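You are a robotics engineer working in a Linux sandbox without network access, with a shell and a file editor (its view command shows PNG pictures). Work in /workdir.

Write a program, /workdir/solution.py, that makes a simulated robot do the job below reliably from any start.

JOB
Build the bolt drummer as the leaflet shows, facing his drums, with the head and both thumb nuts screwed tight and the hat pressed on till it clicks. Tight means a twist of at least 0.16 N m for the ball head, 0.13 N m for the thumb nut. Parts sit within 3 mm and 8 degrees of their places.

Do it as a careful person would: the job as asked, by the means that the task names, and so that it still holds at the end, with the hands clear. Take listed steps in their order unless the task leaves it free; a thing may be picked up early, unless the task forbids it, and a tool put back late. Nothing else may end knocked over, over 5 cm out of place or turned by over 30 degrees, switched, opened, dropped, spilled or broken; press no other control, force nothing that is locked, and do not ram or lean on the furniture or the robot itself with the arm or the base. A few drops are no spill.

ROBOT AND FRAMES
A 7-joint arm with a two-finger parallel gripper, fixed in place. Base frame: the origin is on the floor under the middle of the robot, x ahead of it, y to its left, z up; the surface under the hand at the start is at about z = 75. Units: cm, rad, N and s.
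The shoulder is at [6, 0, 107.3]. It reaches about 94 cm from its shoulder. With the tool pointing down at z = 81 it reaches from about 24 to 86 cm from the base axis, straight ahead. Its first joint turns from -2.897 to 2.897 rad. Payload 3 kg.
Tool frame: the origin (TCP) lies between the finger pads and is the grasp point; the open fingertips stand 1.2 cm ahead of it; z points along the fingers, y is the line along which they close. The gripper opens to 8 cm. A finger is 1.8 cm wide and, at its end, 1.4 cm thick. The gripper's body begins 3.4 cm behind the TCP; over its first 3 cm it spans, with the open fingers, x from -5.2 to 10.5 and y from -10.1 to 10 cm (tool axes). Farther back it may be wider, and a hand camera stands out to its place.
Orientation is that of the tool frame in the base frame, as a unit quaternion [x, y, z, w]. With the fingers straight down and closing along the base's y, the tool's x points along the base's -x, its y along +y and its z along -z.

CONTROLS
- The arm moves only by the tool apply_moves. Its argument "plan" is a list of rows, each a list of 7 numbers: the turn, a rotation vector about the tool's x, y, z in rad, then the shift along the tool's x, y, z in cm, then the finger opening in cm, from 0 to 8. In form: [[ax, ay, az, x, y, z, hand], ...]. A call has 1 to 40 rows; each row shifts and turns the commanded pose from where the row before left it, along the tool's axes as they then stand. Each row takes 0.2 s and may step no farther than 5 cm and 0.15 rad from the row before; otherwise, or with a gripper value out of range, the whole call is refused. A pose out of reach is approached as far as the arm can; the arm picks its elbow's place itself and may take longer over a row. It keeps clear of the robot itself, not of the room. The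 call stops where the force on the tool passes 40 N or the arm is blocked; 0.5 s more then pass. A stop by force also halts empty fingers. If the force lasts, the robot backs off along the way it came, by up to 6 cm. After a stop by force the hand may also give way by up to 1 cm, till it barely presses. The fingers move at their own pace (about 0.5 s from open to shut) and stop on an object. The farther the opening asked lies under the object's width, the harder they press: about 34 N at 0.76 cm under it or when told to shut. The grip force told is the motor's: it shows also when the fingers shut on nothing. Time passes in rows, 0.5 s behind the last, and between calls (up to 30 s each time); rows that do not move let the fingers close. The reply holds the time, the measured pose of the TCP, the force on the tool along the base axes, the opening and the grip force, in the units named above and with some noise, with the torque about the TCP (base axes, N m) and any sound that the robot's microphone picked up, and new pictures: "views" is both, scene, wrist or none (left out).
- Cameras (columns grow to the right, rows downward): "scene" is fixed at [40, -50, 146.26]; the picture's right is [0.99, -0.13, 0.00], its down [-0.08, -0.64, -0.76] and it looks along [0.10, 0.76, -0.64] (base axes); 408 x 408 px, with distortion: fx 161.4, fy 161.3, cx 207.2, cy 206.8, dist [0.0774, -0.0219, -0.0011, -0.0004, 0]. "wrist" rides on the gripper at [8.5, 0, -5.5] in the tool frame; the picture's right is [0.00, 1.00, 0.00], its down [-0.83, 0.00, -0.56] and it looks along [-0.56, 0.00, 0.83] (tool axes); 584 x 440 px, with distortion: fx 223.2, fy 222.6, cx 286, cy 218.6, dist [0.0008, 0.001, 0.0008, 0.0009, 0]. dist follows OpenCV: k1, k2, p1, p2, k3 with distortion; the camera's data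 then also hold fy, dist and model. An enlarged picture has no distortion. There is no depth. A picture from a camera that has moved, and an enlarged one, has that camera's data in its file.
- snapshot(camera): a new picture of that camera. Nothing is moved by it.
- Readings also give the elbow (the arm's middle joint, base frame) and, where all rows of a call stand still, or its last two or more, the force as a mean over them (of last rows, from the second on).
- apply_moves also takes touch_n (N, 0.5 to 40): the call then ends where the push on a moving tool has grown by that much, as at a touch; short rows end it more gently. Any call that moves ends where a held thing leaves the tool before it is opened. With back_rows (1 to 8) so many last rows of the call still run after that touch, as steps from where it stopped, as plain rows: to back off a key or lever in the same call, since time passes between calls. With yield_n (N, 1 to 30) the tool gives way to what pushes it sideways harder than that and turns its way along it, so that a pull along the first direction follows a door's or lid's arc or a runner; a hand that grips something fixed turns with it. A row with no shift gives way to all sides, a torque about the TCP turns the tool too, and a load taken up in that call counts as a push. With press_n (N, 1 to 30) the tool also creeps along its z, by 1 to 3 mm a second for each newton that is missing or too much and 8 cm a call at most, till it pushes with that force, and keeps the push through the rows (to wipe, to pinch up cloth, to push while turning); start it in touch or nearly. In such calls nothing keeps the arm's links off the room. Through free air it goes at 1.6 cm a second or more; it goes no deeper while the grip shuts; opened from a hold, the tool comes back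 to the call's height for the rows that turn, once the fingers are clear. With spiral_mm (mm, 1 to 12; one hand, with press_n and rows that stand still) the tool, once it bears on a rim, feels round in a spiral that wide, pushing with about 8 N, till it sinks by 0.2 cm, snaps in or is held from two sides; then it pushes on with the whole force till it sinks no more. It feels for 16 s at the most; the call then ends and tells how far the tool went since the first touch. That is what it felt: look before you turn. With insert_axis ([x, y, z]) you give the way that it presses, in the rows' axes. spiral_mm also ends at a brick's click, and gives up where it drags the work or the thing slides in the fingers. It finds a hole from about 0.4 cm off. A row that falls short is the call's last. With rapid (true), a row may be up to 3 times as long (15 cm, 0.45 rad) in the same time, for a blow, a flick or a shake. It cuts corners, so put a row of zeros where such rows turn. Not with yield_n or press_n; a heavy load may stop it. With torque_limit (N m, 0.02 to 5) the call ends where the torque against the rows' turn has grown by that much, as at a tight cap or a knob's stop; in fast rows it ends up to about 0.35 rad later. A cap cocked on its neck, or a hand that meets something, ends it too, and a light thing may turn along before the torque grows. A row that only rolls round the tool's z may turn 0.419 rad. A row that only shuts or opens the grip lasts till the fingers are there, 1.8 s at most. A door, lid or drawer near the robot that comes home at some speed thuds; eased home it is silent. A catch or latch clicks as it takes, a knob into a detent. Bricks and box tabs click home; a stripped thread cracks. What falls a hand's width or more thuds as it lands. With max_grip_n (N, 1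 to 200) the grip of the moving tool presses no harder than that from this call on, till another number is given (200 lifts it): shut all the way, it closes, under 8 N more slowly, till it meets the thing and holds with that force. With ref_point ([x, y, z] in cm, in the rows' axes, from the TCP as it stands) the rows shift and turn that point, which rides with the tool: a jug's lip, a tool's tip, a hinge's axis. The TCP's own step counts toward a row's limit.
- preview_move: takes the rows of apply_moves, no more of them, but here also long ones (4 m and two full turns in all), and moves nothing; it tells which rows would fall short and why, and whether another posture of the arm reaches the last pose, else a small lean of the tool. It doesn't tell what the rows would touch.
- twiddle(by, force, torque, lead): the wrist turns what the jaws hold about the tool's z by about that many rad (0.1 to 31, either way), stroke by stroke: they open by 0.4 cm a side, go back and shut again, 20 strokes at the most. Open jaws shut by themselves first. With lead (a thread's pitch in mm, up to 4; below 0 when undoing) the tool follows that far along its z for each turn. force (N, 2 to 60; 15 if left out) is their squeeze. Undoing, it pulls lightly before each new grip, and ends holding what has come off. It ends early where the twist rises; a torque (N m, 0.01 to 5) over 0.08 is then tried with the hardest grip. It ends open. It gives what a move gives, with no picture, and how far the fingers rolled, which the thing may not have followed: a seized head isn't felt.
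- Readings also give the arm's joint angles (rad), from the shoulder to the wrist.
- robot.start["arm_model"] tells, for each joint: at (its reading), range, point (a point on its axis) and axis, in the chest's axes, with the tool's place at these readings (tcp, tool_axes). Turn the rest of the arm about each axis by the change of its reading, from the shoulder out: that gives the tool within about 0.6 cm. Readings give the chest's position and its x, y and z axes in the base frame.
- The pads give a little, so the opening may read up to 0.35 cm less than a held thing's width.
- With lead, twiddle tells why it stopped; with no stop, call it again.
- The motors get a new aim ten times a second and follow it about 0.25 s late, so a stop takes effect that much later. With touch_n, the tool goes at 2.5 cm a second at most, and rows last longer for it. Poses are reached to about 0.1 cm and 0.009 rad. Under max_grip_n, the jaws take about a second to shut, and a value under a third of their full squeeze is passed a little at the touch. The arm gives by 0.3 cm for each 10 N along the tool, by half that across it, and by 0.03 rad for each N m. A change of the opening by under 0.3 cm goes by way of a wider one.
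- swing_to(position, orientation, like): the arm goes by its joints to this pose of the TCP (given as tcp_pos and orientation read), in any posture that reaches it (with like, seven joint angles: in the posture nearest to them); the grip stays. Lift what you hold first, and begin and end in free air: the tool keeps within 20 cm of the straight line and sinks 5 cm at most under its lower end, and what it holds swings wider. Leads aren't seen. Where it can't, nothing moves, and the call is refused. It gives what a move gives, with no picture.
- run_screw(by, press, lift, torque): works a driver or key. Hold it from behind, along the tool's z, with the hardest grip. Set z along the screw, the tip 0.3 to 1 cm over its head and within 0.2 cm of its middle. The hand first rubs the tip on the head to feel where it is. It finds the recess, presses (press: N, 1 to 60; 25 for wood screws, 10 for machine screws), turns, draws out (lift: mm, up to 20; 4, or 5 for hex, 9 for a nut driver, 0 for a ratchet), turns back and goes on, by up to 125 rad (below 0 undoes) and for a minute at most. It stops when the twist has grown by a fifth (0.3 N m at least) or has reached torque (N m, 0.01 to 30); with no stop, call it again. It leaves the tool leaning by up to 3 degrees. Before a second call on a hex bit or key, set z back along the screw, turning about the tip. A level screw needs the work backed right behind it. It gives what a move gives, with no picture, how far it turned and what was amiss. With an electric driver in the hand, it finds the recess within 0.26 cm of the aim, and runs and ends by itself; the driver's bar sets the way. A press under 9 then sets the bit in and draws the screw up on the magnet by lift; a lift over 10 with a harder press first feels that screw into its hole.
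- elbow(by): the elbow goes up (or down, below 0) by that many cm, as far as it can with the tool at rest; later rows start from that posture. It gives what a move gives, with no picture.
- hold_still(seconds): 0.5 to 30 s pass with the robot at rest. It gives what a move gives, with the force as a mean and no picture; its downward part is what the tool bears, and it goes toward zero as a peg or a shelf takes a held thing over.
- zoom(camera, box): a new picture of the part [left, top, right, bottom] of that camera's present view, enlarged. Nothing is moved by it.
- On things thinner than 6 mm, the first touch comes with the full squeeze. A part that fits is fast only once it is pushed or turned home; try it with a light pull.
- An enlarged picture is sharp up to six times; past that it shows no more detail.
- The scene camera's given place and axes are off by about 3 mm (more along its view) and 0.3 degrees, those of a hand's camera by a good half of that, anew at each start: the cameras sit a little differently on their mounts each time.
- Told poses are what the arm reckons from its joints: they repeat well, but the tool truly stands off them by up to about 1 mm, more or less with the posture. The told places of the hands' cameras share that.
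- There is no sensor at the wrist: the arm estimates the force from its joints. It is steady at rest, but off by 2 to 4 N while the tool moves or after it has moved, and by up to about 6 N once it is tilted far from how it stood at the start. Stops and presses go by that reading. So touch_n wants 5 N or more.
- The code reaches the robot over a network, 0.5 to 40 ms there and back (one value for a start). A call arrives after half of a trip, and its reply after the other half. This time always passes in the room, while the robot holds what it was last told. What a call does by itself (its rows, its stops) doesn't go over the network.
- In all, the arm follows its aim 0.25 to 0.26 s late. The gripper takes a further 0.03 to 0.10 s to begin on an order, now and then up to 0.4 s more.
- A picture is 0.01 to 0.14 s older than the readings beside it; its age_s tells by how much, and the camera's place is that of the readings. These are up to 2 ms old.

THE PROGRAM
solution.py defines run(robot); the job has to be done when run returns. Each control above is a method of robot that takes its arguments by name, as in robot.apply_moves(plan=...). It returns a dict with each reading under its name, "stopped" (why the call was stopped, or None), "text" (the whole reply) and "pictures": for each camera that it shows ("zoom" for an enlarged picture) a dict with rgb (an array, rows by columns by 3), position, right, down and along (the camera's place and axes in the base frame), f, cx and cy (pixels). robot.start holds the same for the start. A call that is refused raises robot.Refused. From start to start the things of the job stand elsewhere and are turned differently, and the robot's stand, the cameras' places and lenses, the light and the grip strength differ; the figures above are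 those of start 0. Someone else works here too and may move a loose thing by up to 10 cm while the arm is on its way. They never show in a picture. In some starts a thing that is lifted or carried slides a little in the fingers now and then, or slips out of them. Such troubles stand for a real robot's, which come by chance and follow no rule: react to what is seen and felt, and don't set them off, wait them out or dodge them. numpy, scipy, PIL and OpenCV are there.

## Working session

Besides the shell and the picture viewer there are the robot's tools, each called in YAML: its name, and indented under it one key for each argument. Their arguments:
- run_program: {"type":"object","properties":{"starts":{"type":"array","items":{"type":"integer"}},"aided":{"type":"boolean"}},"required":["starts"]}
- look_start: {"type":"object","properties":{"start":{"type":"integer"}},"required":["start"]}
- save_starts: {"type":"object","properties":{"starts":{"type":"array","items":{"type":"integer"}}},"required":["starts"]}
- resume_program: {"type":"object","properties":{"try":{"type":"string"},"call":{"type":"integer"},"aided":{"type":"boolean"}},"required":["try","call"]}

Start 0 reads:
clock: 0.0
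tcp_pos: [14.69, 48.16, 100.28]
orientation: [0.0, 1.0, 0.0, 0.0]
ft_force: [0.0, 0.0, 0.0]
ft_torque: [0.0, 0.0, 0.0]
grip_width: 7.99
gripper_force: 0.0
joint angles: [1.389, -0.086, 0.002, 2.36, 0.0, 0.869, 1.391]
elbow: [7.01, 5.4, 139.5]
chest position: [0.0, -0.01, 107.29]
chest axes: [[1.0, 0.0, 0.0], [0.0, 1.0, 0.0], [0.0, 0.0, 1.0]]
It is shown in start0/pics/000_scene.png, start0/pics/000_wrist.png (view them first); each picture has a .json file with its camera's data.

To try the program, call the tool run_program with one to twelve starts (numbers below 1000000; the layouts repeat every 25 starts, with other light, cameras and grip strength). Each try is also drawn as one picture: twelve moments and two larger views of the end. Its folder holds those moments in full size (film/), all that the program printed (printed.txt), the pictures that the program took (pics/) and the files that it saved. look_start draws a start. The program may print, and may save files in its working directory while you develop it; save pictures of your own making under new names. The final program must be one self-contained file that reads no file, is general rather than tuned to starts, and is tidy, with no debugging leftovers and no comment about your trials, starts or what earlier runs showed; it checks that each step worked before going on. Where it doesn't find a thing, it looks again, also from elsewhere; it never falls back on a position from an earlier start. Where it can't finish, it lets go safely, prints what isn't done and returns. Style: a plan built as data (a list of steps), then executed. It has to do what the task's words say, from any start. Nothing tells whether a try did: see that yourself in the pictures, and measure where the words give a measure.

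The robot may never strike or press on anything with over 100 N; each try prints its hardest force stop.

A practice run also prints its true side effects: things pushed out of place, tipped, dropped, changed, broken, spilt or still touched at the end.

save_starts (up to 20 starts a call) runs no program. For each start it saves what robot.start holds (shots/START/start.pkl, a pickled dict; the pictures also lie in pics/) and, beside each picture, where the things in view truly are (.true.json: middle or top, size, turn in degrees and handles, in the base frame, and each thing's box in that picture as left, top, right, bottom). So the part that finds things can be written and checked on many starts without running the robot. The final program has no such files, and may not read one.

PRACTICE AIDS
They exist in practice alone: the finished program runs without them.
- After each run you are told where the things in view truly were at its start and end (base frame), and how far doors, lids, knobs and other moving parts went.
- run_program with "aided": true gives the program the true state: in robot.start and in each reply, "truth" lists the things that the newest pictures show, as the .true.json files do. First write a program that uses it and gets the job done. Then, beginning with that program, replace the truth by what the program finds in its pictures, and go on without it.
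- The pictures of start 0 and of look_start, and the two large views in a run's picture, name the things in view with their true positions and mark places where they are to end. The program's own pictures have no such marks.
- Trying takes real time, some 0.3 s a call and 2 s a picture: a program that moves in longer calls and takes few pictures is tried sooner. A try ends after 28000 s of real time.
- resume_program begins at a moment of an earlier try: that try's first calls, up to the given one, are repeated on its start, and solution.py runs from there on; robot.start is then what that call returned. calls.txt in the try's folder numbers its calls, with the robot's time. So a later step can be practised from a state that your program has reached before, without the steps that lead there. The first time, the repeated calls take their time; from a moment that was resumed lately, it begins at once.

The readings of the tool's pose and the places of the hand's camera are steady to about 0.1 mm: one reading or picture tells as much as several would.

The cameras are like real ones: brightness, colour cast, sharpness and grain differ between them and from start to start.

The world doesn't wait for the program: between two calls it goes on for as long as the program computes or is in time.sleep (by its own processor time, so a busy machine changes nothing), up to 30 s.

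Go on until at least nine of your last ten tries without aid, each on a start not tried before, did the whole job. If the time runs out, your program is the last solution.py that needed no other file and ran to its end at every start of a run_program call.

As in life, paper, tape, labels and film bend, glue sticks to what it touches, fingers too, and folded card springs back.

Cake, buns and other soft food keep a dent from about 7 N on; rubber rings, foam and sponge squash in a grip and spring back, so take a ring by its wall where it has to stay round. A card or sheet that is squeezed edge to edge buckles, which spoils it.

```bash
cd /workdir; ls -laR . | head -50; cat start0/pics/*.json; nproc; free -g; python3 -c "import cv2, scipy, numpy; print(cv2.__version__, scipy.__version__, numpy.__version__)"; python3 --version
```

```text
.:
total 16
drwxr-xr-x  4 agent agent 4096 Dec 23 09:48 .
drwxr-xr-x 22 root  root  4096 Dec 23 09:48 ..
drwxr-xr-x  2 agent agent 4096 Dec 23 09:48 pics
drwxr-xr-x  3 agent agent 4096 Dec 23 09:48 start0

./pics:
total 8
drwxr-xr-x 2 agent agent 4096 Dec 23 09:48 .
drwxr-xr-x 4 agent agent 4096 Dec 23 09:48 ..

./start0:
total 12
drwxr-xr-x 3 agent agent 4096 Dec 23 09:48 .
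drwxr-xr-x 4 agent agent 4096 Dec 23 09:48 ..
drwxr-xr-x 2 agent agent 4096 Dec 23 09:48 pics

./start0/pics:
total 584
drwxr-xr-x 2 agent agent   4096 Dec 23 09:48 .
drwxr-xr-x 3 agent agent   4096 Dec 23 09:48 ..
-rw-r--r-- 1 agent agent    273 Jan  1  1970 000_scene.json
-rw-r--r-- 1 agent agent 223319 Jan  1  1970 000_scene.png
-rw-r--r-- 1 agent agent    270 Jan  1  1970 000_wrist.json
-rw-r--r-- 1 agent agent 352620 Jan  1  1970 000_wrist.png
{"position": [40.0, -50.0, 146.26], "right": [0.9918, -0.1276, 0.0], "down": [-0.0823, -0.6396, -0.7643], "along": [0.0975, 0.758, -0.6449], "f": 161.4, "cx": 207.2, "cy": 206.8, "fy": 161.3, "dist": [0.0774, -0.0219, -0.0011, -0.0004, 0], "model": "radial", "age_s": 0.04}{"position": [6.17, 48.18, 105.84], "right": [0.0012, 1.0, -0.0002], "down": [0.8268, -0.0009, 0.5624], "along": [0.5624, -0.0008, -0.8268], "f": 223.2, "cx": 286.0, "cy": 218.6, "fy": 222.6, "dist": [0.0008, 0.001, 0.0008, 0.0009, 0], "model": "radial", "age_s": 0.025}2
               total        used        free      shared  buff/cache   available
Mem:               3           0           3           0           0           3
Swap:              0           0           0
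4.12.0 1.16.1 2.3.5
Python 3.13.15
```

View /workdir/start0/pics/000_scene.png

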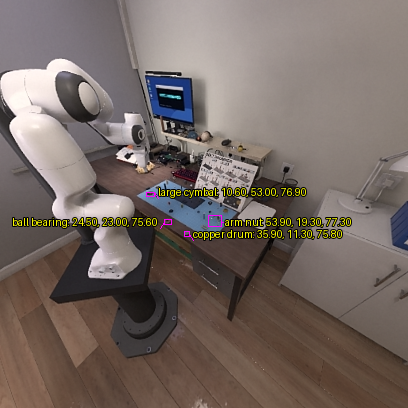

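View /workdir/start0/pics/000_wrist.png

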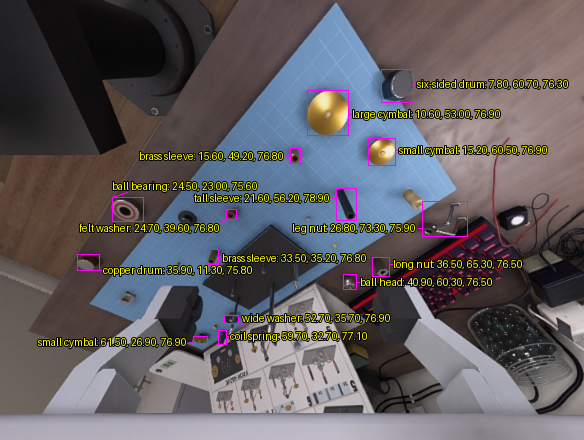

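save_starts:
  starts: [0,1,2,3,4,5,6,7,8,9,10,11,12]

```text
shots/0: start.pkl, pics/000_scene.true.json, pics/000_wrist.true.json
shots/1: start.pkl, pics/000_scene.true.json, pics/000_wrist.true.json
shots/2: start.pkl, pics/000_scene.true.json, pics/000_wrist.true.json
shots/3: start.pkl, pics/000_scene.true.json, pics/000_wrist.true.json
shots/4: start.pkl, pics/000_scene.true.json, pics/000_wrist.true.json
shots/5: start.pkl, pics/000_scene.true.json, pics/000_wrist.true.json
shots/6: start.pkl, pics/000_scene.true.json, pics/000_wrist.true.json
shots/7: start.pkl, pics/000_scene.true.json, pics/000_wrist.true.json
shots/8: start.pkl, pics/000_scene.true.json, pics/000_wrist.true.json
shots/9: start.pkl, pics/000_scene.true.json, pics/000_wrist.true.json
shots/10: start.pkl, pics/000_scene.true.json, pics/000_wrist.true.json
shots/11: start.pkl, pics/000_scene.true.json, pics/000_wrist.true.json
shots/12: start.pkl, pics/000_scene.true.json, pics/000_wrist.true.json
```

look_start:
  start: 1

```text
clock: 0.0
tcp_pos: [38.03, 41.07, 100.68]
orientation: [0.0, 1.0, 0.0, 0.0]
ft_force: [0.0, 0.0, 0.0]
ft_torque: [0.0, 0.0, 0.0]
grip_width: 8.0
gripper_force: 0.0
joint angles: [0.897, -0.003, 0.012, 2.248, 0.0, 0.897, 0.909]
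elbow: [11.01, 6.41, 138.89]
chest position: [-0.01, 0.01, 107.3]
chest axes: [[1.0, 0.0, 0.0], [0.0, 1.0, 0.0], [0.0, 0.0, 1.0]]
pictures: runs/002_start1/pics/000_scene.png, runs/002_start1/pics/000_wrist.png
```

```bash
cd /workdir; ls -R shots/0; cat shots/0/pics/000_wrist.true.json; echo; cat shots/0/pics/000_scene.true.json; python3 -c "
import pickle
d=pickle.load(open('shots/0/start.pkl','rb'))
for k,v in d.items():
    if k!='pictures': print(k,':',v)
for k,v in d['pictures'].items():
    print(k,{a:(b if a!='rgb' else b.shape) for a,b in v.items()})
"
```

```text
shots/0:
pics
start.pkl

shots/0/pics:
000_scene.json
000_scene.png
000_scene.true.json
000_wrist.json
000_wrist.png
000_wrist.true.json
{"time_s": 0.0, "things": [{"name": "long nut", "centre": [36.5, 65.3, 76.5], "size": [1.7, 2.0, 3.0], "yaw": 12.0, "tilt": 0, "foot_top_z": [75.0, 78.0], "box": [372, 257, 389, 276]}, {"name": "wide washer", "centre": [52.7, 35.7, 76.9], "size": [3.0, 2.9, 0.3], "yaw": -45.0, "tilt": 0, "foot_top_z": [76.8, 77.1], "box": [224, 315, 238, 323]}, {"name": "leg nut", "centre": [26.8, 73.3, 75.9], "size": [4.1, 5.3, 4.2], "yaw": -142.0, "tilt": 37, "foot_top_z": [72.6, 79.1], "box": [422, 201, 467, 236]}, {"name": "coil spring", "centre": [59.7, 32.7, 77.1], "size": [1.4, 1.3, 3.0], "yaw": 103.0, "tilt": 0, "foot_top_z": [75.6, 78.6], "box": [218, 330, 226, 344]}, {"name": "arm nut", "centre": [53.9, 19.3, 77.3], "size": [7.6, 6.2, 2.9], "yaw": -45.0, "tilt": 0, "foot_top_z": [75.8, 78.7]}, {"name": "small cymbal", "centre": [15.2, 60.5, 76.9], "size": [3.4, 3.4, 0.5], "yaw": -45.0, "tilt": 0, "foot_top_z": [76.7, 77.1], "box": [368, 138, 395, 165]}, {"name": "felt washer", "centre": [24.7, 39.6, 76.8], "size": [1.4, 1.3, 0.8], "yaw": -45.0, "tilt": 0, "foot_top_z": [76.4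, 77.2], "box": [226, 209, 236, 219]}, {"name": "small cymbal", "centre": [61.5, 26.9, 76.9], "size": [3.4, 3.4, 0.5], "yaw": -45.0, "tilt": 0, "foot_top_z": [76.7, 77.1], "box": [193, 336, 207, 343]}, {"name": "tall sleeve", "centre": [21.6, 56.2, 78.9], "size": [1.2, 1.1, 6.6], "yaw": -45.0, "tilt": 0, "foot_top_z": [75.6, 82.2], "box": [336, 188, 356, 220]}, {"name": "large cymbal", "centre": [10.6, 53.0, 76.9], "size": [4.8, 4.8, 0.5], "yaw": -45.0, "tilt": 0, "foot_top_z": [76.7, 77.1], "box": [307, 90, 348, 135]}, {"name": "brass sleeve", "centre": [33.5, 35.2, 76.8], "size": [1.2, 1.1, 2.5], "yaw": -61.0, "tilt": 0, "foot_top_z": [75.6, 78.1], "box": [207, 249, 218, 264]}, {"name": "brass sleeve", "centre": [15.6, 49.2, 76.8], "size": [1.2, 1.1, 2.5], "yaw": -109.0, "tilt": 0, "foot_top_z": [75.6, 78.1], "box": [290, 148, 300, 163]}, {"name": "copper drum", "centre": [35.9, 11.3, 75.8], "size": [2.8, 2.8, 1.6], "yaw": -153.0, "tilt": 0, "foot_top_z": [75.0, 76.6], "box": [77, 254, 99, 270]}, {"name": "six-sided drum", "centre": [7.8, 60.7, 76.3], "size": [2.7, 3.1, 1.6], "yaw": -6.0, "tilt": 21, "foot_top_z": [74.8, 77.8], "box": [381, 69, 413, 102]}, {"name": "ball bearing", "centre": [24.5, 23.0, 75.6], "size": [4.0, 1.2, 4.0], "yaw": 133.0, "tilt": 90, "foot_top_z": [75.0, 76.2], "box": [112, 197, 143, 221]}, {"name": "ball head", "centre": [40.9, 60.3, 76.5], "size": [2.5, 2.4, 3.0], "yaw": -173.0, "tilt": 0, "foot_top_z": [75.0, 78.0], "box": [343, 274, 356, 289]}]}
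{"time_s": 0.0, "things": [{"name": "long nut", "centre": [36.5, 65.3, 76.5], "size": [1.7, 2.0, 3.0], "yaw": 12.0, "tilt": 0, "foot_top_z": [75.0, 78.0]}, {"name": "wide washer", "centre": [52.7, 35.7, 76.9], "size": [3.0, 2.9, 0.3], "yaw": -45.0, "tilt": 0, "foot_top_z": [76.8, 77.1]}, {"name": "leg nut", "centre": [26.8, 73.3, 75.9], "size": [4.1, 5.3, 4.2], "yaw": -142.0, "tilt": 37, "foot_top_z": [72.6, 79.1]}, {"name": "coil spring", "centre": [59.7, 32.7, 77.1], "size": [1.4, 1.3, 3.0], "yaw": 103.0, "tilt": 0, "foot_top_z": [75.6, 78.6]}, {"name": "arm nut", "centre": [53.9, 19.3, 77.3], "size": [7.6, 6.2, 2.9], "yaw": -45.0, "tilt": 0, "foot_top_z": [75.8, 78.7], "box": [208, 215, 221, 226]}, {"name": "small cymbal", "centre": [15.2, 60.5, 76.9], "size": [3.4, 3.4, 0.5], "yaw": -45.0, "tilt": 0, "foot_top_z": [76.7, 77.1]}, {"name": "felt washer", "centre": [24.7, 39.6, 76.8], "size": [1.4, 1.3, 0.8], "yaw": -45.0, "tilt": 0, "foot_top_z": [76.4, 77.2]}, {"name": "small cymbal", "centre": [61.5, 26.9, 76.9], "size": [3.4, 3.4, 0.5], "yaw": -45.0, "tilt": 0, "foot_top_z": [76.7, 77.1]}, {"name": "tall sleeve", "centre": [21.6, 56.2, 78.9], "size": [1.2, 1.1, 6.6], "yaw": -45.0, "tilt": 0, "foot_top_z": [75.6, 82.2]}, {"name": "large cymbal", "centre": [10.6, 53.0, 76.9], "size": [4.8, 4.8, 0.5], "yaw": -45.0, "tilt": 0, "foot_top_z": [76.7, 77.1], "box": [146, 192, 154, 196]}, {"name": "brass sleeve", "centre": [33.5, 35.2, 76.8], "size": [1.2, 1.1, 2.5], "yaw": -61.0, "tilt": 0, "foot_top_z": [75.6, 78.1]}, {"name": "brass sleeve", "centre": [15.6, 49.2, 76.8], "size": [1.2, 1.1, 2.5], "yaw": -109.0, "tilt": 0, "foot_top_z": [75.6, 78.1]}, {"name": "copper drum", "centre": [35.9, 11.3, 75.8], "size": [2.8, 2.8, 1.6], "yaw": -153.0, "tilt": 0, "foot_top_z": [75.0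, 76.6], "box": [184, 231, 189, 236]}, {"name": "six-sided drum", "centre": [7.8, 60.7, 76.3], "size": [2.7, 3.1, 1.6], "yaw": -6.0, "tilt": 21, "foot_top_z": [74.8, 77.8]}, {"name": "ball bearing", "centre": [24.5, 23.0, 75.6], "size": [4.0, 1.2, 4.0], "yaw": 133.0, "tilt": 90, "foot_top_z": [75.0, 76.2], "box": [164, 219, 171, 224]}, {"name": "ball head", "centre": [40.9, 60.3, 76.5], "size": [2.5, 2.4, 3.0], "yaw": -173.0, "tilt": 0, "foot_top_z": [75.0, 78.0]}]}stopped : None
text : clock: 0.0
tcp_pos: [14.69, 48.16, 100.28]
orientation: [0.0, 1.0, 0.0, 0.0]
ft_force: [0.0, 0.0, 0.0]
ft_torque: [0.0, 0.0, 0.0]
grip_width: 7.99
gripper_force: 0.0
joint angles: [1.389, -0.086, 0.002, 2.36, 0.0, 0.869, 1.391]
elbow: [7.01, 5.4, 139.5]
chest position: [0.0, -0.01, 107.29]
chest axes: [[1.0, 0.0, 0.0], [0.0, 1.0, 0.0], [0.0, 0.0, 1.0]]
clock : 0.0
tcp_pos : [14.69, 48.16, 100.28]
orientation : [0.0, 1.0, 0.0, 0.0]
ft_force : [0.0, 0.0, 0.0]
ft_torque : [0.0, 0.0, 0.0]
grip_width : 7.99
gripper_force : 0.0
joint angles : [1.389, -0.086, 0.002, 2.36, 0.0, 0.869, 1.391]
elbow : [7.01, 5.4, 139.5]
chest position : [0.0, -0.01, 107.29]
chest axes : [[1.0, 0.0, 0.0], [0.0, 1.0, 0.0], [0.0, 0.0, 1.0]]
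arm_model : {'at': [1.38963, -0.08587, 0.00244, 2.35916, 0.00035, 0.8683, 1.3919], 'range': [[-2.86234, 2.86234], [-1.72788, 1.72788], [-2.86234, 2.86234], [0.10472, 3.03687], [-2.86234, 2.86234], [-0.57596, 3.12414], [-3.64774, 2.07694]], 'point': [[6.0, 0.0, 0.0], [6.0, 0.0, 0.0], [5.51, -2.67, 31.48], [6.97, 5.42, 32.19], [13.14, 39.51, 13.68], [13.14, 39.51, 13.68], [14.7, 48.17, 2.98]], 'axis': [[0.0, 0.0, 1.0], [-0.9836, 0.1803, 0.0], [-0.0155, -0.0844, 0.9963], [-0.9841, 0.1779, -0.0002], [0.1359, 0.7511, -0.6461], [-0.984, 0.178, 0.0], [0.0, 0.0, -1.0]], 'slides': [False, False, False, False, False, False, False], 'tcp': [14.7, 48.17, -7.02], 'tool_axes': [[-1.0, 0.0001, 0.0], [0.0001, 1.0, 0.0], [0.0, 0.0, -1.0]]}
scene {'position': array([ 40.  , -50.  , 146.26]), 'right': array([ 0.9918, -0.1276,  0.    ]), 'down': array([-0.0823, -0.6396, -0.7643]), 'along': array([ 0.0975,  0.758 , -0.6449]), 'f': 161.4, 'cx': 207.2, 'cy': 206.8, 'fy': 161.3, 'dist': array([ 0.0774, -0.0219, -0.0011, -0.0004,  0.    ]), 'model': 'radial', 'age_s': 0.04, 'rgb': (408, 408, 3)}
wrist {'position': array([  6.17,  48.18, 105.84]), 'right': array([ 1.2e-03,  1.0e+00, -2.0e-04]), 'down': array([ 0.8268, -0.0009,  0.5624]), 'along': array([ 5.624e-01, -8.000e-04, -8.268e-01]), 'f': 223.2, 'cx': 286.0, 'cy': 218.6, 'fy': 222.6, 'dist': array([0.0008, 0.001 , 0.0008, 0.0009, 0.    ]), 'model': 'radial', 'age_s': 0.025, 'rgb': (440, 584, 3)}
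```

View /workdir/runs/002_start1/pics/000_wrist.png

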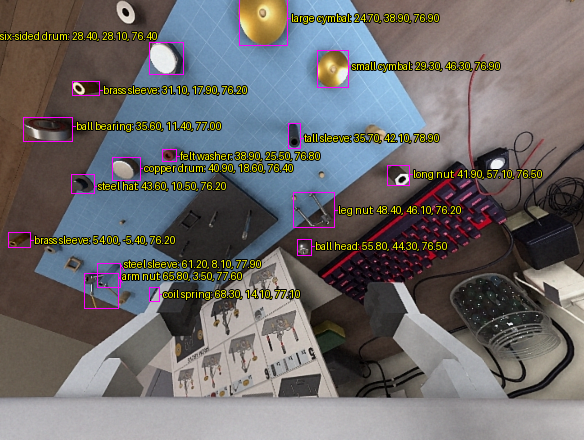

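View /workdir/runs/002_start1/pics/000_scene.png

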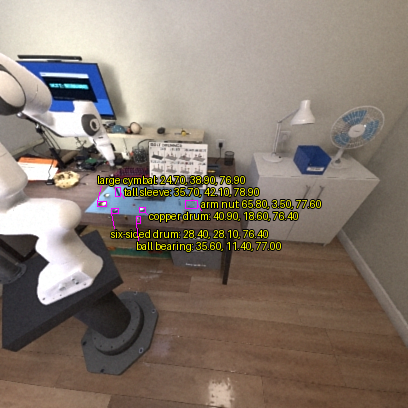

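```bash
cd /workdir; mkdir -p dev; python3 -c "
import pickle, numpy as np, cv2
ims=[]
for s in range(12):
    d=pickle.load(open(f'shots/{s}/start.pkl','rb'))
    im=d['pictures']['wrist']['rgb'][:,:,::-1].copy()
    cv2.putText(im,str(s),(10,430),0,1,(0,0,255),2)
    ims.append(im)
    print(s,d['tcp_pos'],d['orientation'],d['pictures']['scene']['position'],d['pictures']['scene']['f'],d['pictures']['wrist']['f'],d['pictures']['wrist']['rgb'].shape,d['pictures']['wrist']['dist'], d['chest position'])
for k in range(2):
    cv2.imwrite(f'dev/m{k}.png',np.vstack([np.hstack(ims[k*6+i*3:k*6+i*3+3]) for i in range(2)]))
"
```

```text
0 [14.69, 48.16, 100.28] [0.0, 1.0, 0.0, 0.0] [ 40.   -50.   146.26] 161.4 223.2 (440, 584, 3) [0.0008 0.001  0.0008 0.0009 0.    ] [0.0, -0.01, 107.29]
1 [38.03, 41.07, 100.68] [0.0, 1.0, 0.0, 0.0] [ 22.   -65.   146.25] 167.4 223.2 (440, 584, 3) [0.0008 0.001  0.0008 0.0009 0.    ] [-0.01, 0.01, 107.3]
2 [39.0, 12.74, 108.93] [-0.003, 1.0, -0.001, 0.002] [ 22.    50.   146.25] 151.3 223.2 (440, 584, 3) [0.0008 0.001  0.0008 0.0009 0.    ] [-0.01, -0.02, 107.3]
3 [37.7, -22.98, 103.3] [0.0, 1.0, 0.0, 0.0] [  5.    65.   130.25] 162.0 223.2 (440, 584, 3) [0.0008 0.001  0.0008 0.0009 0.    ] [0.01, 0.01, 107.3]
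4 [16.64, 42.49, 110.42] [-0.001, 1.0, 0.0, 0.0] [ 40.    50.   146.25] 152.7 223.2 (440, 584, 3) [0.0008 0.001  0.0008 0.0009 0.    ] [0.01, 0.01, 107.29]
5 [9.09, 50.0, 107.53] [0.0, 1.0, 0.001, 0.0] [ 22.    65.   130.25] 154.9 223.2 (440, 584, 3) [0.0008 0.001  0.0008 0.0009 0.    ] [0.02, 0.01, 107.3]
6 [-0.1, 40.12, 104.6] [-0.001, 1.0, 0.002, 0.0] [ 22.   -50.   146.25] 180.5 223.2 (440, 584, 3) [0.0008 0.001  0.0008 0.0009 0.    ] [-0.01, -0.0, 107.29]
7 [10.99, 41.54, 106.91] [0.0, 1.0, 0.001, 0.0] [  5.    65.   130.26] 168.9 223.2 (440, 584, 3) [0.0008 0.001  0.0008 0.0009 0.    ] [0.01, -0.01, 107.3]
8 [38.66, 22.03, 108.24] [0.0, 1.0, 0.0, 0.0] [  5.    65.   130.25] 183.5 223.2 (440, 584, 3) [0.0008 0.001  0.0008 0.0009 0.    ] [-0.01, -0.01, 107.3]
9 [48.18, -5.64, 99.84] [0.0, 1.0, 0.0, 0.0] [ 22.    65.   130.25] 185.5 223.2 (440, 584, 3) [0.0008 0.001  0.0008 0.0009 0.    ] [0.01, -0.01, 107.28]
10 [47.78, 26.57, 108.71] [0.0, 1.0, 0.0, 0.0] [ 22.   -50.   130.26] 182.8 223.2 (440, 584, 3) [0.0008 0.001  0.0008 0.0009 0.    ] [-0.01, 0.0, 107.3]
11 [47.32, 10.89, 100.34] [0.001, 1.0, 0.0, 0.001] [ 40.    65.   146.26] 157.7 223.2 (440, 584, 3) [0.0008 0.001  0.0008 0.0009 0.    ] [0.02, -0.03, 107.3]
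```

View /workdir/dev/m0.png

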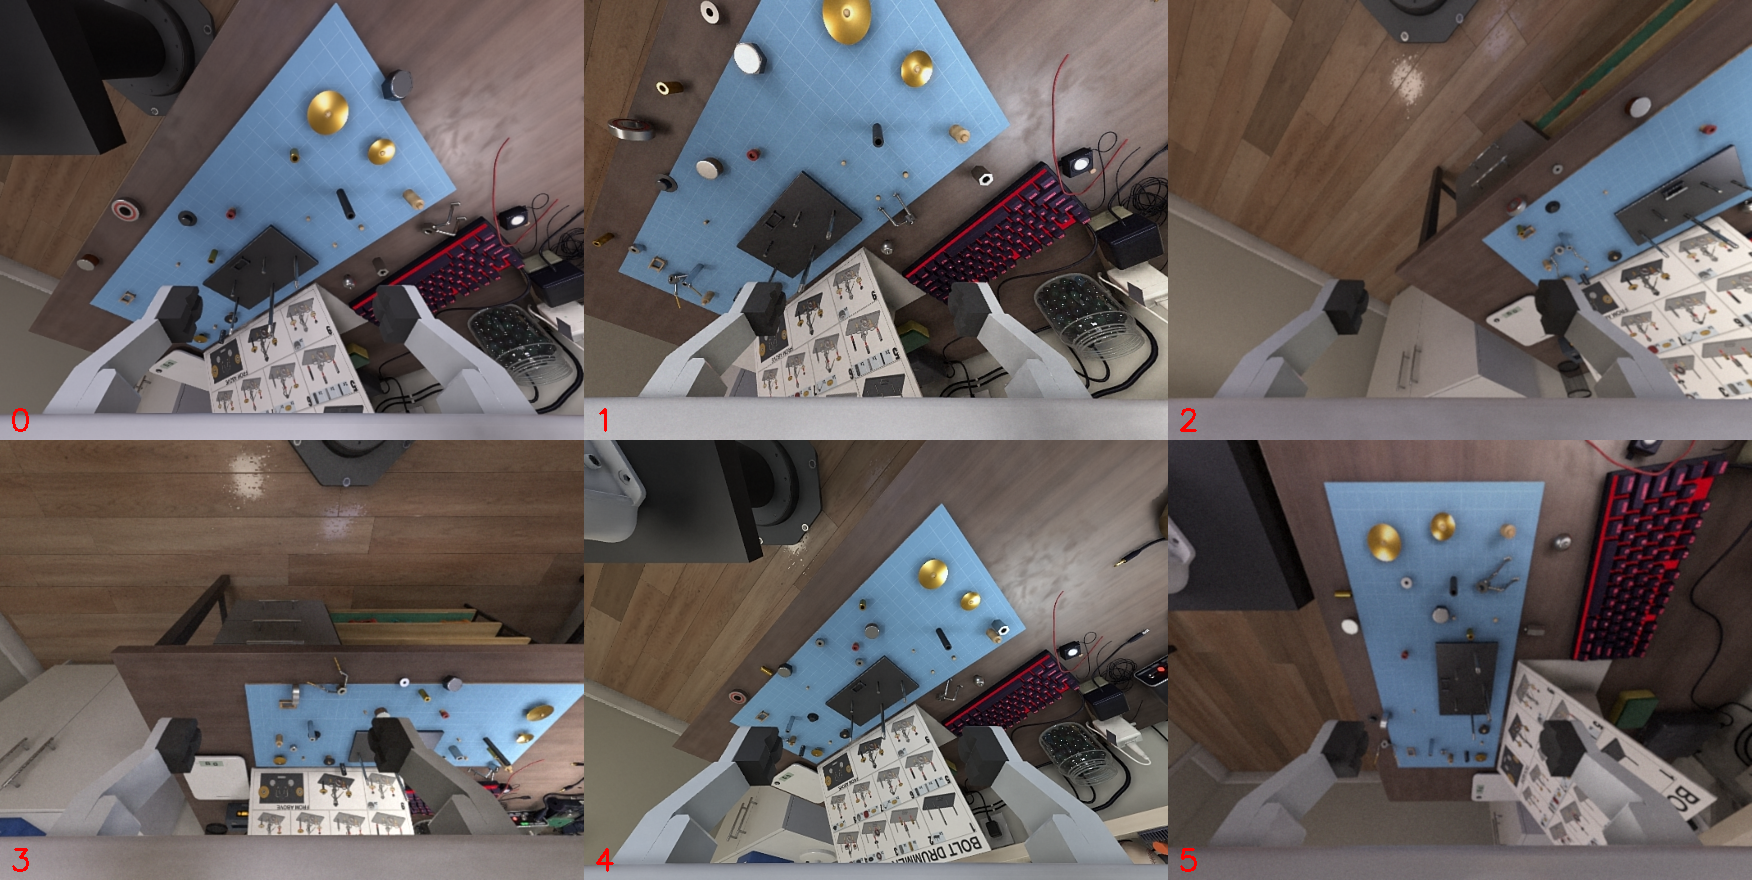

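View /workdir/dev/m1.png

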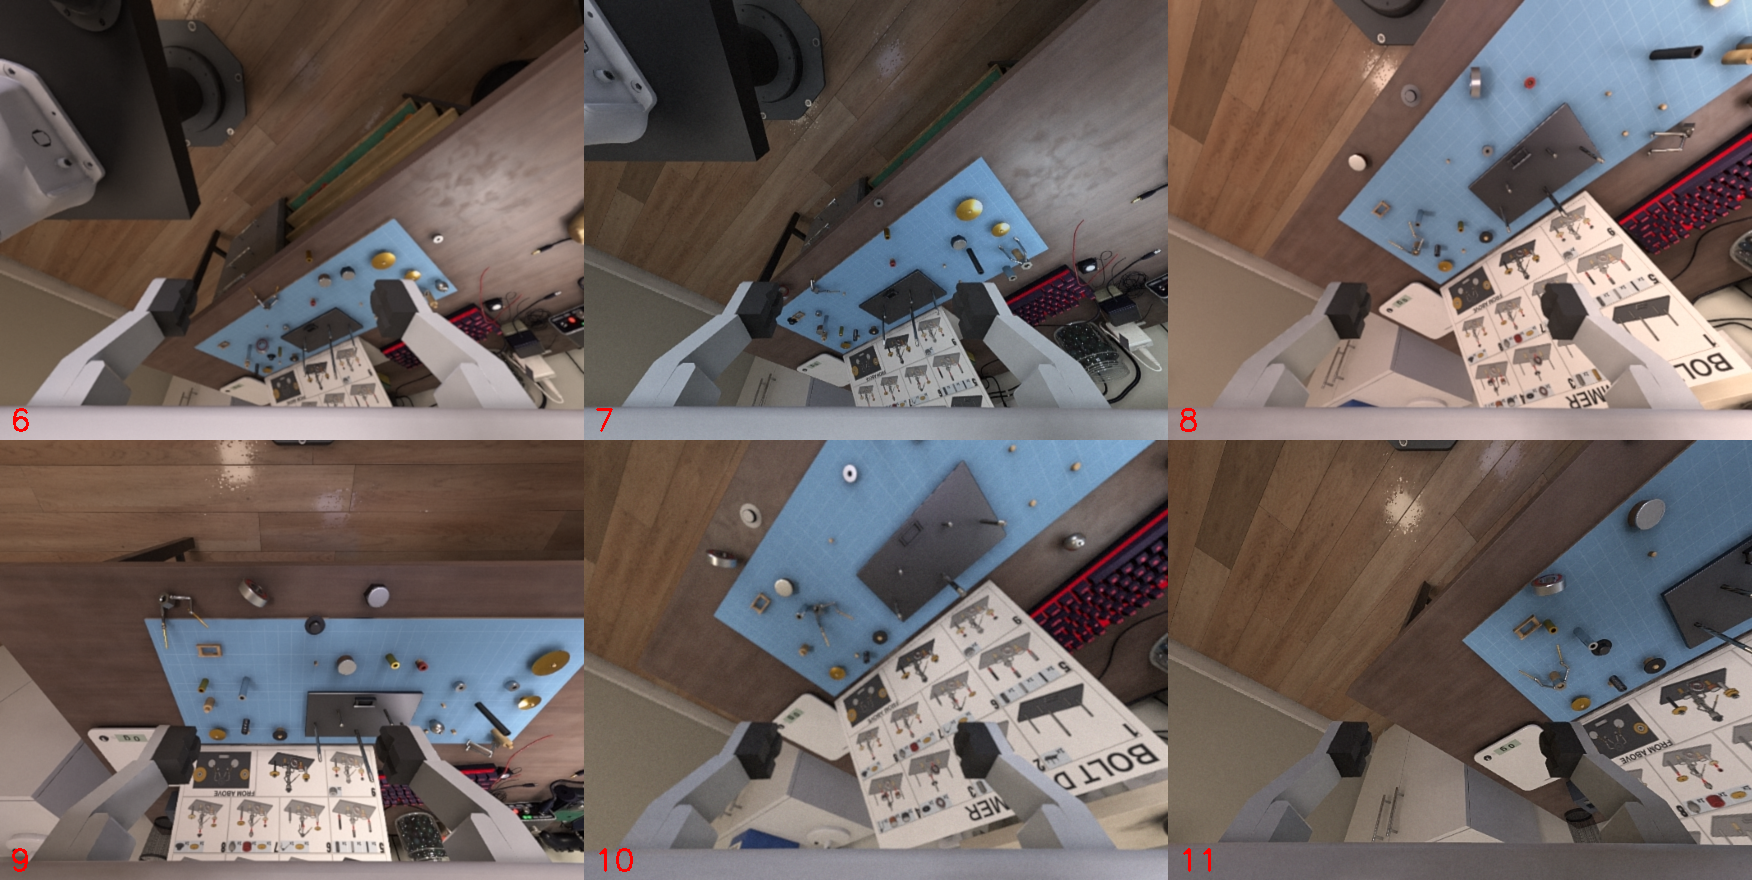

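save_starts:
  starts: [13,14,15,16,17,18,19,20,21,22,23,24]

```text
shots/13: start.pkl, pics/000_scene.true.json, pics/000_wrist.true.json
shots/14: start.pkl, pics/000_scene.true.json, pics/000_wrist.true.json
shots/15: start.pkl, pics/000_scene.true.json, pics/000_wrist.true.json
shots/16: start.pkl, pics/000_scene.true.json, pics/000_wrist.true.json
shots/17: start.pkl, pics/000_scene.true.json, pics/000_wrist.true.json
shots/18: start.pkl, pics/000_scene.true.json, pics/000_wrist.true.json
shots/19: start.pkl, pics/000_scene.true.json, pics/000_wrist.true.json
shots/20: start.pkl, pics/000_scene.true.json, pics/000_wrist.true.json
shots/21: start.pkl, pics/000_scene.true.json, pics/000_wrist.true.json
shots/22: start.pkl, pics/000_scene.true.json, pics/000_wrist.true.json
shots/23: start.pkl, pics/000_scene.true.json, pics/000_wrist.true.json
shots/24: start.pkl, pics/000_scene.true.json, pics/000_wrist.true.json
```

```bash
cd /workdir; python3 -c "
import json
for s in range(6):
    t=json.load(open(f'shots/{s}/pics/000_wrist.true.json'))
    print(s)
    for x in sorted(t['things'],key=lambda x:x['name']):
        print('   ',x['name'],x['centre'],x['size'],x['yaw'],x['tilt'],x['foot_top_z'],{k:v for k,v in x.items() if k not in ('name','centre','size','yaw','tilt','foot_top_z','box')})
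"
```

```text
0
    arm nut [53.9, 19.3, 77.3] [7.6, 6.2, 2.9] -45.0 0 [75.8, 78.7] {}
    ball bearing [24.5, 23.0, 75.6] [4.0, 1.2, 4.0] 133.0 90 [75.0, 76.2] {}
    ball head [40.9, 60.3, 76.5] [2.5, 2.4, 3.0] -173.0 0 [75.0, 78.0] {}
    brass sleeve [33.5, 35.2, 76.8] [1.2, 1.1, 2.5] -61.0 0 [75.6, 78.1] {}
    brass sleeve [15.6, 49.2, 76.8] [1.2, 1.1, 2.5] -109.0 0 [75.6, 78.1] {}
    coil spring [59.7, 32.7, 77.1] [1.4, 1.3, 3.0] 103.0 0 [75.6, 78.6] {}
    copper drum [35.9, 11.3, 75.8] [2.8, 2.8, 1.6] -153.0 0 [75.0, 76.6] {}
    felt washer [24.7, 39.6, 76.8] [1.4, 1.3, 0.8] -45.0 0 [76.4, 77.2] {}
    large cymbal [10.6, 53.0, 76.9] [4.8, 4.8, 0.5] -45.0 0 [76.7, 77.1] {}
    leg nut [26.8, 73.3, 75.9] [4.1, 5.3, 4.2] -142.0 37 [72.6, 79.1] {}
    long nut [36.5, 65.3, 76.5] [1.7, 2.0, 3.0] 12.0 0 [75.0, 78.0] {}
    six-sided drum [7.8, 60.7, 76.3] [2.7, 3.1, 1.6] -6.0 21 [74.8, 77.8] {}
    small cymbal [15.2, 60.5, 76.9] [3.4, 3.4, 0.5] -45.0 0 [76.7, 77.1] {}
    small cymbal [61.5, 26.9, 76.9] [3.4, 3.4, 0.5] -45.0 0 [76.7, 77.1] {}
    tall sleeve [21.6, 56.2, 78.9] [1.2, 1.1, 6.6] -45.0 0 [75.6, 82.2] {}
    wide washer [52.7, 35.7, 76.9] [3.0, 2.9, 0.3] -45.0 0 [76.8, 77.1] {}
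1
    arm nut [65.8, 3.5, 77.6] [7.6, 6.2, 2.9] 123.0 46 [74.4, 80.8] {}
    ball bearing [35.6, 11.4, 77.0] [4.0, 1.2, 4.0] -111.0 0 [75.0, 79.0] {}
    ball head [55.8, 44.3, 76.5] [2.5, 2.4, 3.0] 19.0 0 [75.0, 78.0] {}
    brass sleeve [31.1, 17.9, 76.2] [1.2, 1.1, 2.5] 49.0 0 [75.0, 77.5] {}
    brass sleeve [54.0, -5.4, 76.2] [1.2, 1.1, 2.5] -165.0 0 [75.0, 77.5] {}
    coil spring [68.3, 14.1, 77.1] [1.4, 1.3, 3.0] 100.0 0 [75.6, 78.6] {}
    copper drum [40.9, 18.6, 76.4] [2.8, 2.8, 1.6] 76.0 0 [75.6, 77.2] {}
    felt washer [38.9, 25.5, 76.8] [1.4, 1.3, 0.8] -45.0 0 [76.4, 77.2] {}
    large cymbal [24.7, 38.9, 76.9] [4.8, 4.8, 0.5] -45.0 0 [76.7, 77.1] {}
    leg nut [48.4, 46.1, 76.2] [4.1, 5.3, 4.2] -41.0 43 [72.8, 79.5] {}
    long nut [41.9, 57.1, 76.5] [1.7, 2.0, 3.0] 117.0 0 [75.0, 78.0] {}
    six-sided drum [28.4, 28.1, 76.4] [2.7, 3.1, 1.6] 0.0 0 [75.6, 77.2] {}
    small cymbal [29.3, 46.3, 76.9] [3.4, 3.4, 0.5] -45.0 0 [76.7, 77.1] {}
    steel hat [43.6, 10.5, 76.2] [3.0, 2.9, 1.2] 50.0 0 [75.6, 76.7] {}
    steel sleeve [61.2, 8.1, 77.9] [1.2, 1.1, 4.6] -45.0 0 [75.6, 80.2] {}
    tall sleeve [35.7, 42.1, 78.9] [1.2, 1.1, 6.6] -45.0 0 [75.6, 82.2] {}
2
    arm nut [66.8, 38.2, 77.6] [7.6, 6.2, 2.9] 130.0 46 [74.4, 80.8] {}
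    ball bearing [53.1, 24.9, 77.0] [4.0, 1.2, 4.0] -44.0 0 [75.0, 79.0] {}
    ball head [54.0, 72.0, 76.2] [2.5, 2.4, 3.0] 124.0 79 [74.2, 78.2] {}
    brass sleeve [59.1, 26.9, 76.8] [1.2, 1.1, 2.5] -129.0 0 [75.6, 78.1] {}
    coil spring [74.3, 45.3, 77.1] [1.4, 1.3, 3.0] 106.0 0 [75.6, 78.6] {}
    copper drum [35.7, 41.4, 75.8] [2.8, 2.8, 1.6] -101.0 0 [75.0, 76.6] {}
    felt washer [38.9, 53.7, 76.8] [1.4, 1.3, 0.8] -45.0 0 [76.4, 77.2] {}
    large cymbal [24.7, 67.2, 76.9] [4.8, 4.8, 0.5] -45.0 0 [76.7, 77.1] {}
    leg nut [32.1, 79.3, 76.5] [4.1, 5.3, 4.2] 117.0 37 [73.2, 79.7] {}
    long nut [40.4, 71.6, 77.1] [1.7, 2.0, 3.0] -91.0 0 [75.6, 78.6] {}
    six-sided drum [27.6, 58.5, 76.4] [2.7, 3.1, 1.6] 4.0 0 [75.6, 77.2] {}
    small cymbal [29.3, 74.6, 76.9] [3.4, 3.4, 0.5] -45.0 0 [76.7, 77.1] {}
    small cymbal [75.7, 41.0, 76.9] [3.4, 3.4, 0.5] -45.0 0 [76.7, 77.1] {}
    steel sleeve [61.2, 36.4, 77.9] [1.2, 1.1, 4.6] -45.0 0 [75.6, 80.2] {}
    tall sleeve [35.7, 70.4, 78.9] [1.2, 1.1, 6.6] -45.0 0 [75.6, 82.2] {}
    wide washer [66.8, 49.9, 76.9] [3.0, 2.9, 0.3] -45.0 0 [76.8, 77.1] {}
3
    arm nut [56.6, -14.1, 76.4] [7.6, 6.2, 2.9] -43.0 10 [74.1, 78.7] {}
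    ball bearing [58.7, -21.1, 77.6] [4.0, 1.2, 4.0] 178.0 6 [75.4, 79.8] {}
    brass sleeve [78.9, 27.4, 76.8] [1.2, 1.1, 2.5] -133.0 0 [75.6, 78.1] {}
    brass sleeve [59.7, 4.1, 76.8] [1.2, 1.1, 2.5] 61.0 0 [75.6, 78.1] {}
    coil spring [85.6, -8.1, 77.1] [1.4, 1.3, 3.0] 27.0 0 [75.6, 78.6] {}
    copper drum [65.7, -2.6, 76.4] [2.8, 2.8, 1.6] 105.0 0 [75.6, 77.2] {}
    felt washer [65.5, 10.5, 76.8] [1.4, 1.3, 0.8] -90.0 0 [76.4, 77.2] {}
    large cymbal [65.0, 30.0, 76.9] [4.8, 4.8, 0.5] -90.0 0 [76.7, 77.1] {}
    leg nut [87.7, 30.2, 76.1] [4.1, 5.3, 4.2] 54.0 30 [73.0, 79.3] {}
    long nut [78.5, 18.1, 77.1] [1.7, 2.0, 3.0] 40.0 0 [75.6, 78.6] {}
    six-sided drum [57.3, 9.0, 76.2] [2.7, 3.1, 1.6] -129.0 18 [74.8, 77.6] {}
    small cymbal [73.5, 32.0, 76.9] [3.4, 3.4, 0.5] -90.0 0 [76.7, 77.1] {}
    small cymbal [82.5, -24.5, 76.9] [3.4, 3.4, 0.5] -90.0 0 [76.7, 77.1] {}
    steel sleeve [69.0, -17.5, 77.9] [1.2, 1.1, 4.6] -90.0 0 [75.6, 80.2] {}
    tall sleeve [75.0, 24.5, 78.9] [1.2, 1.1, 6.6] -90.0 0 [75.6, 82.2] {}
    wide washer [82.5, -12.0, 76.9] [3.0, 2.9, 0.3] -90.0 0 [76.8, 77.1] {}
4
    arm nut [60.7, 17.8, 77.6] [7.6, 6.2, 2.9] -127.0 46 [74.4, 80.8] {}
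    ball bearing [46.6, 10.5, 75.6] [4.0, 1.2, 4.0] -88.0 90 [75.0, 76.2] {}
    brass sleeve [22.8, 41.2, 76.8] [1.2, 1.1, 2.5] 12.0 0 [75.6, 78.1] {}
    brass sleeve [38.8, 19.3, 75.6] [1.2, 1.1, 2.5] 135.0 90 [75.0, 76.1] {}
    coil spring [66.9, 22.9, 77.1] [1.4, 1.3, 3.0] 167.0 0 [75.6, 78.6] {}
    copper drum [28.3, 42.9, 76.4] [2.8, 2.8, 1.6] 93.0 0 [75.6, 77.2] {}
    felt washer [31.8, 39.6, 76.8] [1.4, 1.3, 0.8] -45.0 0 [76.4, 77.2] {}
    large cymbal [17.7, 53.0, 76.9] [4.8, 4.8, 0.5] -45.0 0 [76.7, 77.1] {}
    leg nut [44.7, 60.8, 75.9] [4.1, 5.3, 4.2] -125.0 37 [72.6, 79.1] {}
    long nut [27.1, 67.2, 77.1] [1.7, 2.0, 3.0] -51.0 0 [75.6, 78.6] {}
    six-sided drum [38.0, 23.9, 76.4] [2.7, 3.1, 1.6] 144.0 0 [75.6, 77.2] {}
    small cymbal [22.2, 60.5, 76.9] [3.4, 3.4, 0.5] -45.0 0 [76.7, 77.1] {}
    small cymbal [68.6, 26.9, 76.9] [3.4, 3.4, 0.5] -45.0 0 [76.7, 77.1] {}
    steel sleeve [54.1, 22.3, 77.9] [1.2, 1.1, 4.6] -45.0 0 [75.6, 80.2] {}
    tall sleeve [28.6, 56.2, 78.9] [1.2, 1.1, 6.6] -45.0 0 [75.6, 82.2] {}
    wide washer [59.7, 35.7, 76.9] [3.0, 2.9, 0.3] -45.0 0 [76.8, 77.1] {}
5
    arm nut [55.9, 31.6, 77.4] [7.6, 6.2, 2.9] 98.0 55 [73.6, 81.2] {}
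    ball bearing [42.5, 33.7, 77.6] [4.0, 1.2, 4.0] 167.0 34 [74.8, 80.4] {}
    brass sleeve [12.8, 31.5, 75.6] [1.2, 1.1, 2.5] 0.0 90 [74.8, 76.4] {}
    brass sleeve [19.8, 53.0, 76.8] [1.2, 1.1, 2.5] -176.0 0 [75.6, 78.1] {}
    coil spring [58.0, 53.5, 77.1] [1.4, 1.3, 3.0] 76.0 0 [75.6, 78.6] {}
    copper drum [18.5, 31.3, 75.8] [2.8, 2.8, 1.6] 63.0 0 [75.0, 76.6] {}
    felt washer [24.5, 40.5, 76.8] [1.4, 1.3, 0.8] 0.0 0 [76.4, 77.2] {}
    large cymbal [5.0, 40.0, 76.9] [4.8, 4.8, 0.5] 0.0 0 [76.7, 77.1] {}
    leg nut [10.2, 56.7, 76.5] [4.1, 5.3, 4.2] -152.0 37 [73.2, 79.7] {}
    long nut [19.6, 64.9, 75.8] [1.7, 2.0, 3.0] -4.0 90 [74.6, 77.1] {}
    six-sided drum [16.2, 47.8, 76.4] [2.7, 3.1, 1.6] -63.0 0 [75.6, 77.2] {}
    small cymbal [3.0, 48.5, 76.9] [3.4, 3.4, 0.5] 0.0 0 [76.7, 77.1] {}
    small cymbal [59.5, 57.5, 76.9] [3.4, 3.4, 0.5] 0.0 0 [76.7, 77.1] {}
    steel sleeve [52.5, 44.0, 77.9] [1.2, 1.1, 4.6] 0.0 0 [75.6, 80.2] {}
    tall sleeve [10.5, 50.0, 78.9] [1.2, 1.1, 6.6] 0.0 0 [75.6, 82.2] {}
    wide washer [47.0, 57.5, 76.9] [3.0, 2.9, 0.3] 0.0 0 [76.8, 77.1] {}
```

```bash
cd /workdir; cat > dev/base.py <<'EOF'
import numpy as np, cv2, pickle, json
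from scipy.spatial.transform import Rotation as Rot

def down_R(yaw, tilt=0.0):
    """tool pointing down, camera looks toward heading yaw; tilt leans fingers toward heading"""
    R0 = np.array([[-1,0,0],[0,1,0],[0,0,-1.]])
    return Rot.from_euler('z',yaw).as_matrix() @ Rot.from_euler('y',-tilt).as_matrix() @ R0

class Arm:
    def __init__(s, robot):
        s.r = robot; s.last = robot.start
        s.p = np.array(robot.start['tcp_pos'],float); s.R = Rot.from_quat(robot.start['orientation']).as_matrix()
        s.hand = 8.0
    def sync(s):
        s.p = np.array(s.last['tcp_pos'],float); s.R = Rot.from_quat(s.last['orientation']).as_matrix()
    def rows(s, p, R, step=4.5, rstep=0.14, hand=None):
        hand = s.hand if hand is None else hand
        rv = Rot.from_matrix(s.R.T@R).as_rotvec(); d = np.asarray(p)-s.p
        n = int(max(1,np.ceil(np.linalg.norm(d)/step),np.ceil(np.linalg.norm(rv)/rstep)))
        out=[]; Rc=s.R.copy()
        for i in range(n):
            out.append([*(rv/n),*(Rc.T@d/n),hand]); Rc=Rc@Rot.from_rotvec(rv/n).as_matrix()
        return [[float(x) for x in r] for r in out]
    def go(s,p,R=None,step=4.5,rstep=0.14,hand=None,**k):
        R = s.R if R is None else R
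        if hand is not None: s.hand=hand
        rows=s.rows(p,R,step,rstep)
        for i in range(0,len(rows),40):
            s.last=s.r.apply_moves(plan=rows[i:i+40],**k)
            if s.last['stopped']: break
        s.p=np.array(p,float); s.R=R
        if s.last['stopped']:
            print('stopped',s.last['stopped']); s.sync()
        return s.last
EOF
cat dev/base.py > solution.py; cat >> solution.py <<'EOF'
def run(robot):
    a=Arm(robot)
    print(robot.start.get('truth'))
    yaw=np.radians(-45); u=np.array([np.cos(yaw),np.sin(yaw),0]); v=np.array([-np.sin(yaw),np.cos(yaw),0]); z=np.array([0,0,1.])
    h=yaw+np.pi/2
    r=a.go(0*u+48*v+105*z, down_R(h,0.45),views='both'); print(r['text'])
    for box in ([140,100,440,330],):
        r=robot.zoom(camera='wrist',box=box); print(r['text'], r['pictures']['zoom']['rgb'].shape)
    r=a.go(0*u+52*v+97*z, down_R(h,0.7),views='wrist'); print(r['text'])
    for box in ([140,50,300,170],[290,50,450,170],[140,160,300,280],[290,160,450,280]):
        r=robot.zoom(camera='wrist',box=box); print(r['text'], r['pictures']['zoom']['rgb'].shape)
    r=a.go(-5*u+45*v+105*z, down_R(h,-0.3),views='wrist'); print(r['text'])
EOF
```

```text
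(no output)
```

run_program:
  starts: [0]
  aided: true

```text
start 0: the program ran to its end; ended at 7 s after 8 calls; force stops 0; side effects: none; picture: runs/004_start0/film.png
truly, at the start (base frame, cm): long nut middle [36.5, 65.3, 76.5], turned 12.0 degrees; wide washer middle [52.7, 35.7, 76.9], turned -45.0 degrees; leg nut middle [26.8, 73.3, 75.9], turned -142.0 degrees; coil spring middle [59.7, 32.7, 77.1], turned 103.0 degrees; arm nut middle [53.9, 19.3, 77.3], turned -45.0 degrees; small cymbal middle [15.2, 60.5, 76.9], turned -45.0 degrees; felt washer middle [24.7, 39.6, 76.8], turned -45.0 degrees; small cymbal middle [61.5, 26.9, 76.9], turned -45.0 degrees; tall sleeve middle [21.6, 56.2, 78.9], turned -45.0 degrees; large cymbal middle [10.6, 53.0, 76.9], turned -45.0 degrees; brass sleeve middle [33.5, 35.2, 76.8], turned -61.0 degrees; brass sleeve middle [15.6, 49.2, 76.8], turned -109.0 degrees; copper drum middle [35.9, 11.3, 75.8], turned -153.0 degrees; six-sided drum middle [7.8, 60.7, 76.3], turned -6.0 degrees; ball bearing middle [24.5, 23.0, 75.6], turned 133.0 degrees; ball head middle [40.9, 60.3, 76.5], turned -173.0 degrees
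truly, at the end (base frame, cm): long nut middle [36.5, 65.3, 76.5], turned 12.0 degrees; wide washer middle [52.7, 35.7, 76.9], turned -45.0 degrees; leg nut middle [26.8, 73.3, 75.9], turned -142.0 degrees; arm nut middle [53.9, 19.3, 77.3], turned -45.0 degrees; steel sleeve middle [47.0, 22.3, 77.9], turned -45.0 degrees; small cymbal middle [15.2, 60.5, 76.9], turned -45.0 degrees; felt washer middle [24.7, 39.6, 76.8], turned -45.0 degrees; small cymbal middle [61.5, 26.9, 76.9], turned -45.0 degrees; tall sleeve middle [21.6, 56.2, 78.9], turned -45.0 degrees; large cymbal middle [10.6, 53.0, 76.9], turned -45.0 degrees; brass sleeve middle [33.5, 35.2, 76.8], turned -61.0 degrees; brass sleeve middle [15.6, 49.2, 76.8], turned -109.0 degrees; copper drum middle [35.9, 11.3, 75.8], turned -153.0 degrees; six-sided drum middle [7.8, 60.7, 76.3], turned -6.0 degrees; ball bearing middle [24.5, 23.0, 75.6], turned 133.0 degrees; ball head middle [40.9, 60.3, 76.5], turned -173.0 degrees
truly, parts that move: right control key slides from 0 (shut) to 4 (open) mm: -0 at the start, -0 to -0 on the way, -0 at the end
9], 'size': [4.8, 4.8, 0.5], 'yaw': -45.0, 'tilt': 0, 'foot_top_z': [76.7, 77.1]}, {'name': 'brass sleeve', 'centre': [33.5, 35.2, 76.8], 'size': [1.2, 1.1, 2.5], 'yaw': -61.0, 'tilt': 0, 'foot_top_z': [75.6, 78.1]}, {'name': 'brass sleeve', 'centre': [15.6, 49.2, 76.8], 'size': [1.2, 1.1, 2.5], 'yaw': -109.0, 'tilt': 0, 'foot_top_z': [75.6, 78.1]}, {'name': 'copper drum', 'centre': [35.9, 11.3, 75.8], 'size': [2.8, 2.8, 1.6], 'yaw': -153.0, 'tilt': 0, 'foot_top_z': [75.0, 76.6]}, {'name': 'six-sided drum', 'centre': [7.8, 60.7, 76.3], 'size': [2.7, 3.1, 1.6], 'yaw': -6.0, 'tilt': 21, 'foot_top_z': [74.8, 77.8]}, {'name': 'ball bearing', 'centre': [24.5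, 23.0, 75.6], 'size': [4.0, 1.2, 4.0], 'yaw': 133.0, 'tilt': 90, 'foot_top_z': [75.0, 76.2]}, {'name': 'ball head', 'centre': [40.9, 60.3, 76.5], 'size': [2.5, 2.4, 3.0], 'yaw': -173.0, 'tilt': 0, 'foot_top_z': [75.0, 78.0]}]
clock: 2.0
tcp_pos: [33.9, 33.93, 104.98]
orientation: [-0.375, 0.9, 0.085, 0.206]
ft_force: [1.0, 0.5, 0.5]
ft_torque: [-0.01, 0.27, -0.07]
grip_width: 7.99
gripper_force: 0.2
joint angles: [1.201, -0.497, -0.358, 2.754, -0.466, 0.442, 0.436]
elbow: [5.7, -8.8, 138.8]
joints allow a turn about the tool's z of: [2.618, -4.538]
chest position: [0.0, -0.02, 107.29]
chest axes: [[1.0, -0.0001, 0.0], [0.0001, 1.0, 0.0], [0.0, 0.0, 1.0]]
1.92 times; it has an f, cx and cy of its own (443, 584, 3)
clock: 4.2
tcp_pos: [36.75, 36.81, 96.97]
orientation: [-0.36, 0.868, 0.131, 0.316]
ft_force: [-0.6, 1.0, 0.7]
ft_torque: [-0.31, 0.04, 0.1]
grip_width: 7.99
gripper_force: 0.0
joint angles: [2.145, -0.656, -1.421, 2.625, -1.895, 0.497, 1.471]
elbow: [22.8, -10.9, 133.1]
joints allow a turn about the tool's z of: [0.698, -5.76]
chest position: [0.0, -0.01, 107.29]
chest axes: [[1.0, 0.0, 0.0], [0.0, 1.0, 0.0], [0.0, 0.0, 1.0]]
3.64 times; it has an f, cx and cy of its own (443, 584, 3)
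3.66 times; it has an f, cx and cy of its own (443, 584, 3)
3.64 times; it has an f, cx and cy of its own (443, 584, 3)
3.66 times; it has an f, cx and cy of its own (443, 584, 3)
clock: 6.5
tcp_pos: [28.24, 35.37, 105.09]
orientation: [-0.38, 0.913, -0.055, -0.139]
ft_force: [-1.1, 1.6, -0.3]
ft_torque: [-0.13, 0.06, 0.12]
grip_width: 7.99
gripper_force: 0.1
joint angles: [2.381, -0.698, -1.225, 2.267, -0.492, 1.468, 0.681]
elbow: [24.49, -6.91, 133.31]
joints allow a turn about the tool's z of: [1.745, -4.887]
chest position: [0.0, 0.0, 107.29]
chest axes: [[1.0, 0.0001, 0.0], [-0.0001, 1.0, 0.0], [0.0, 0.0, 1.0]]
```

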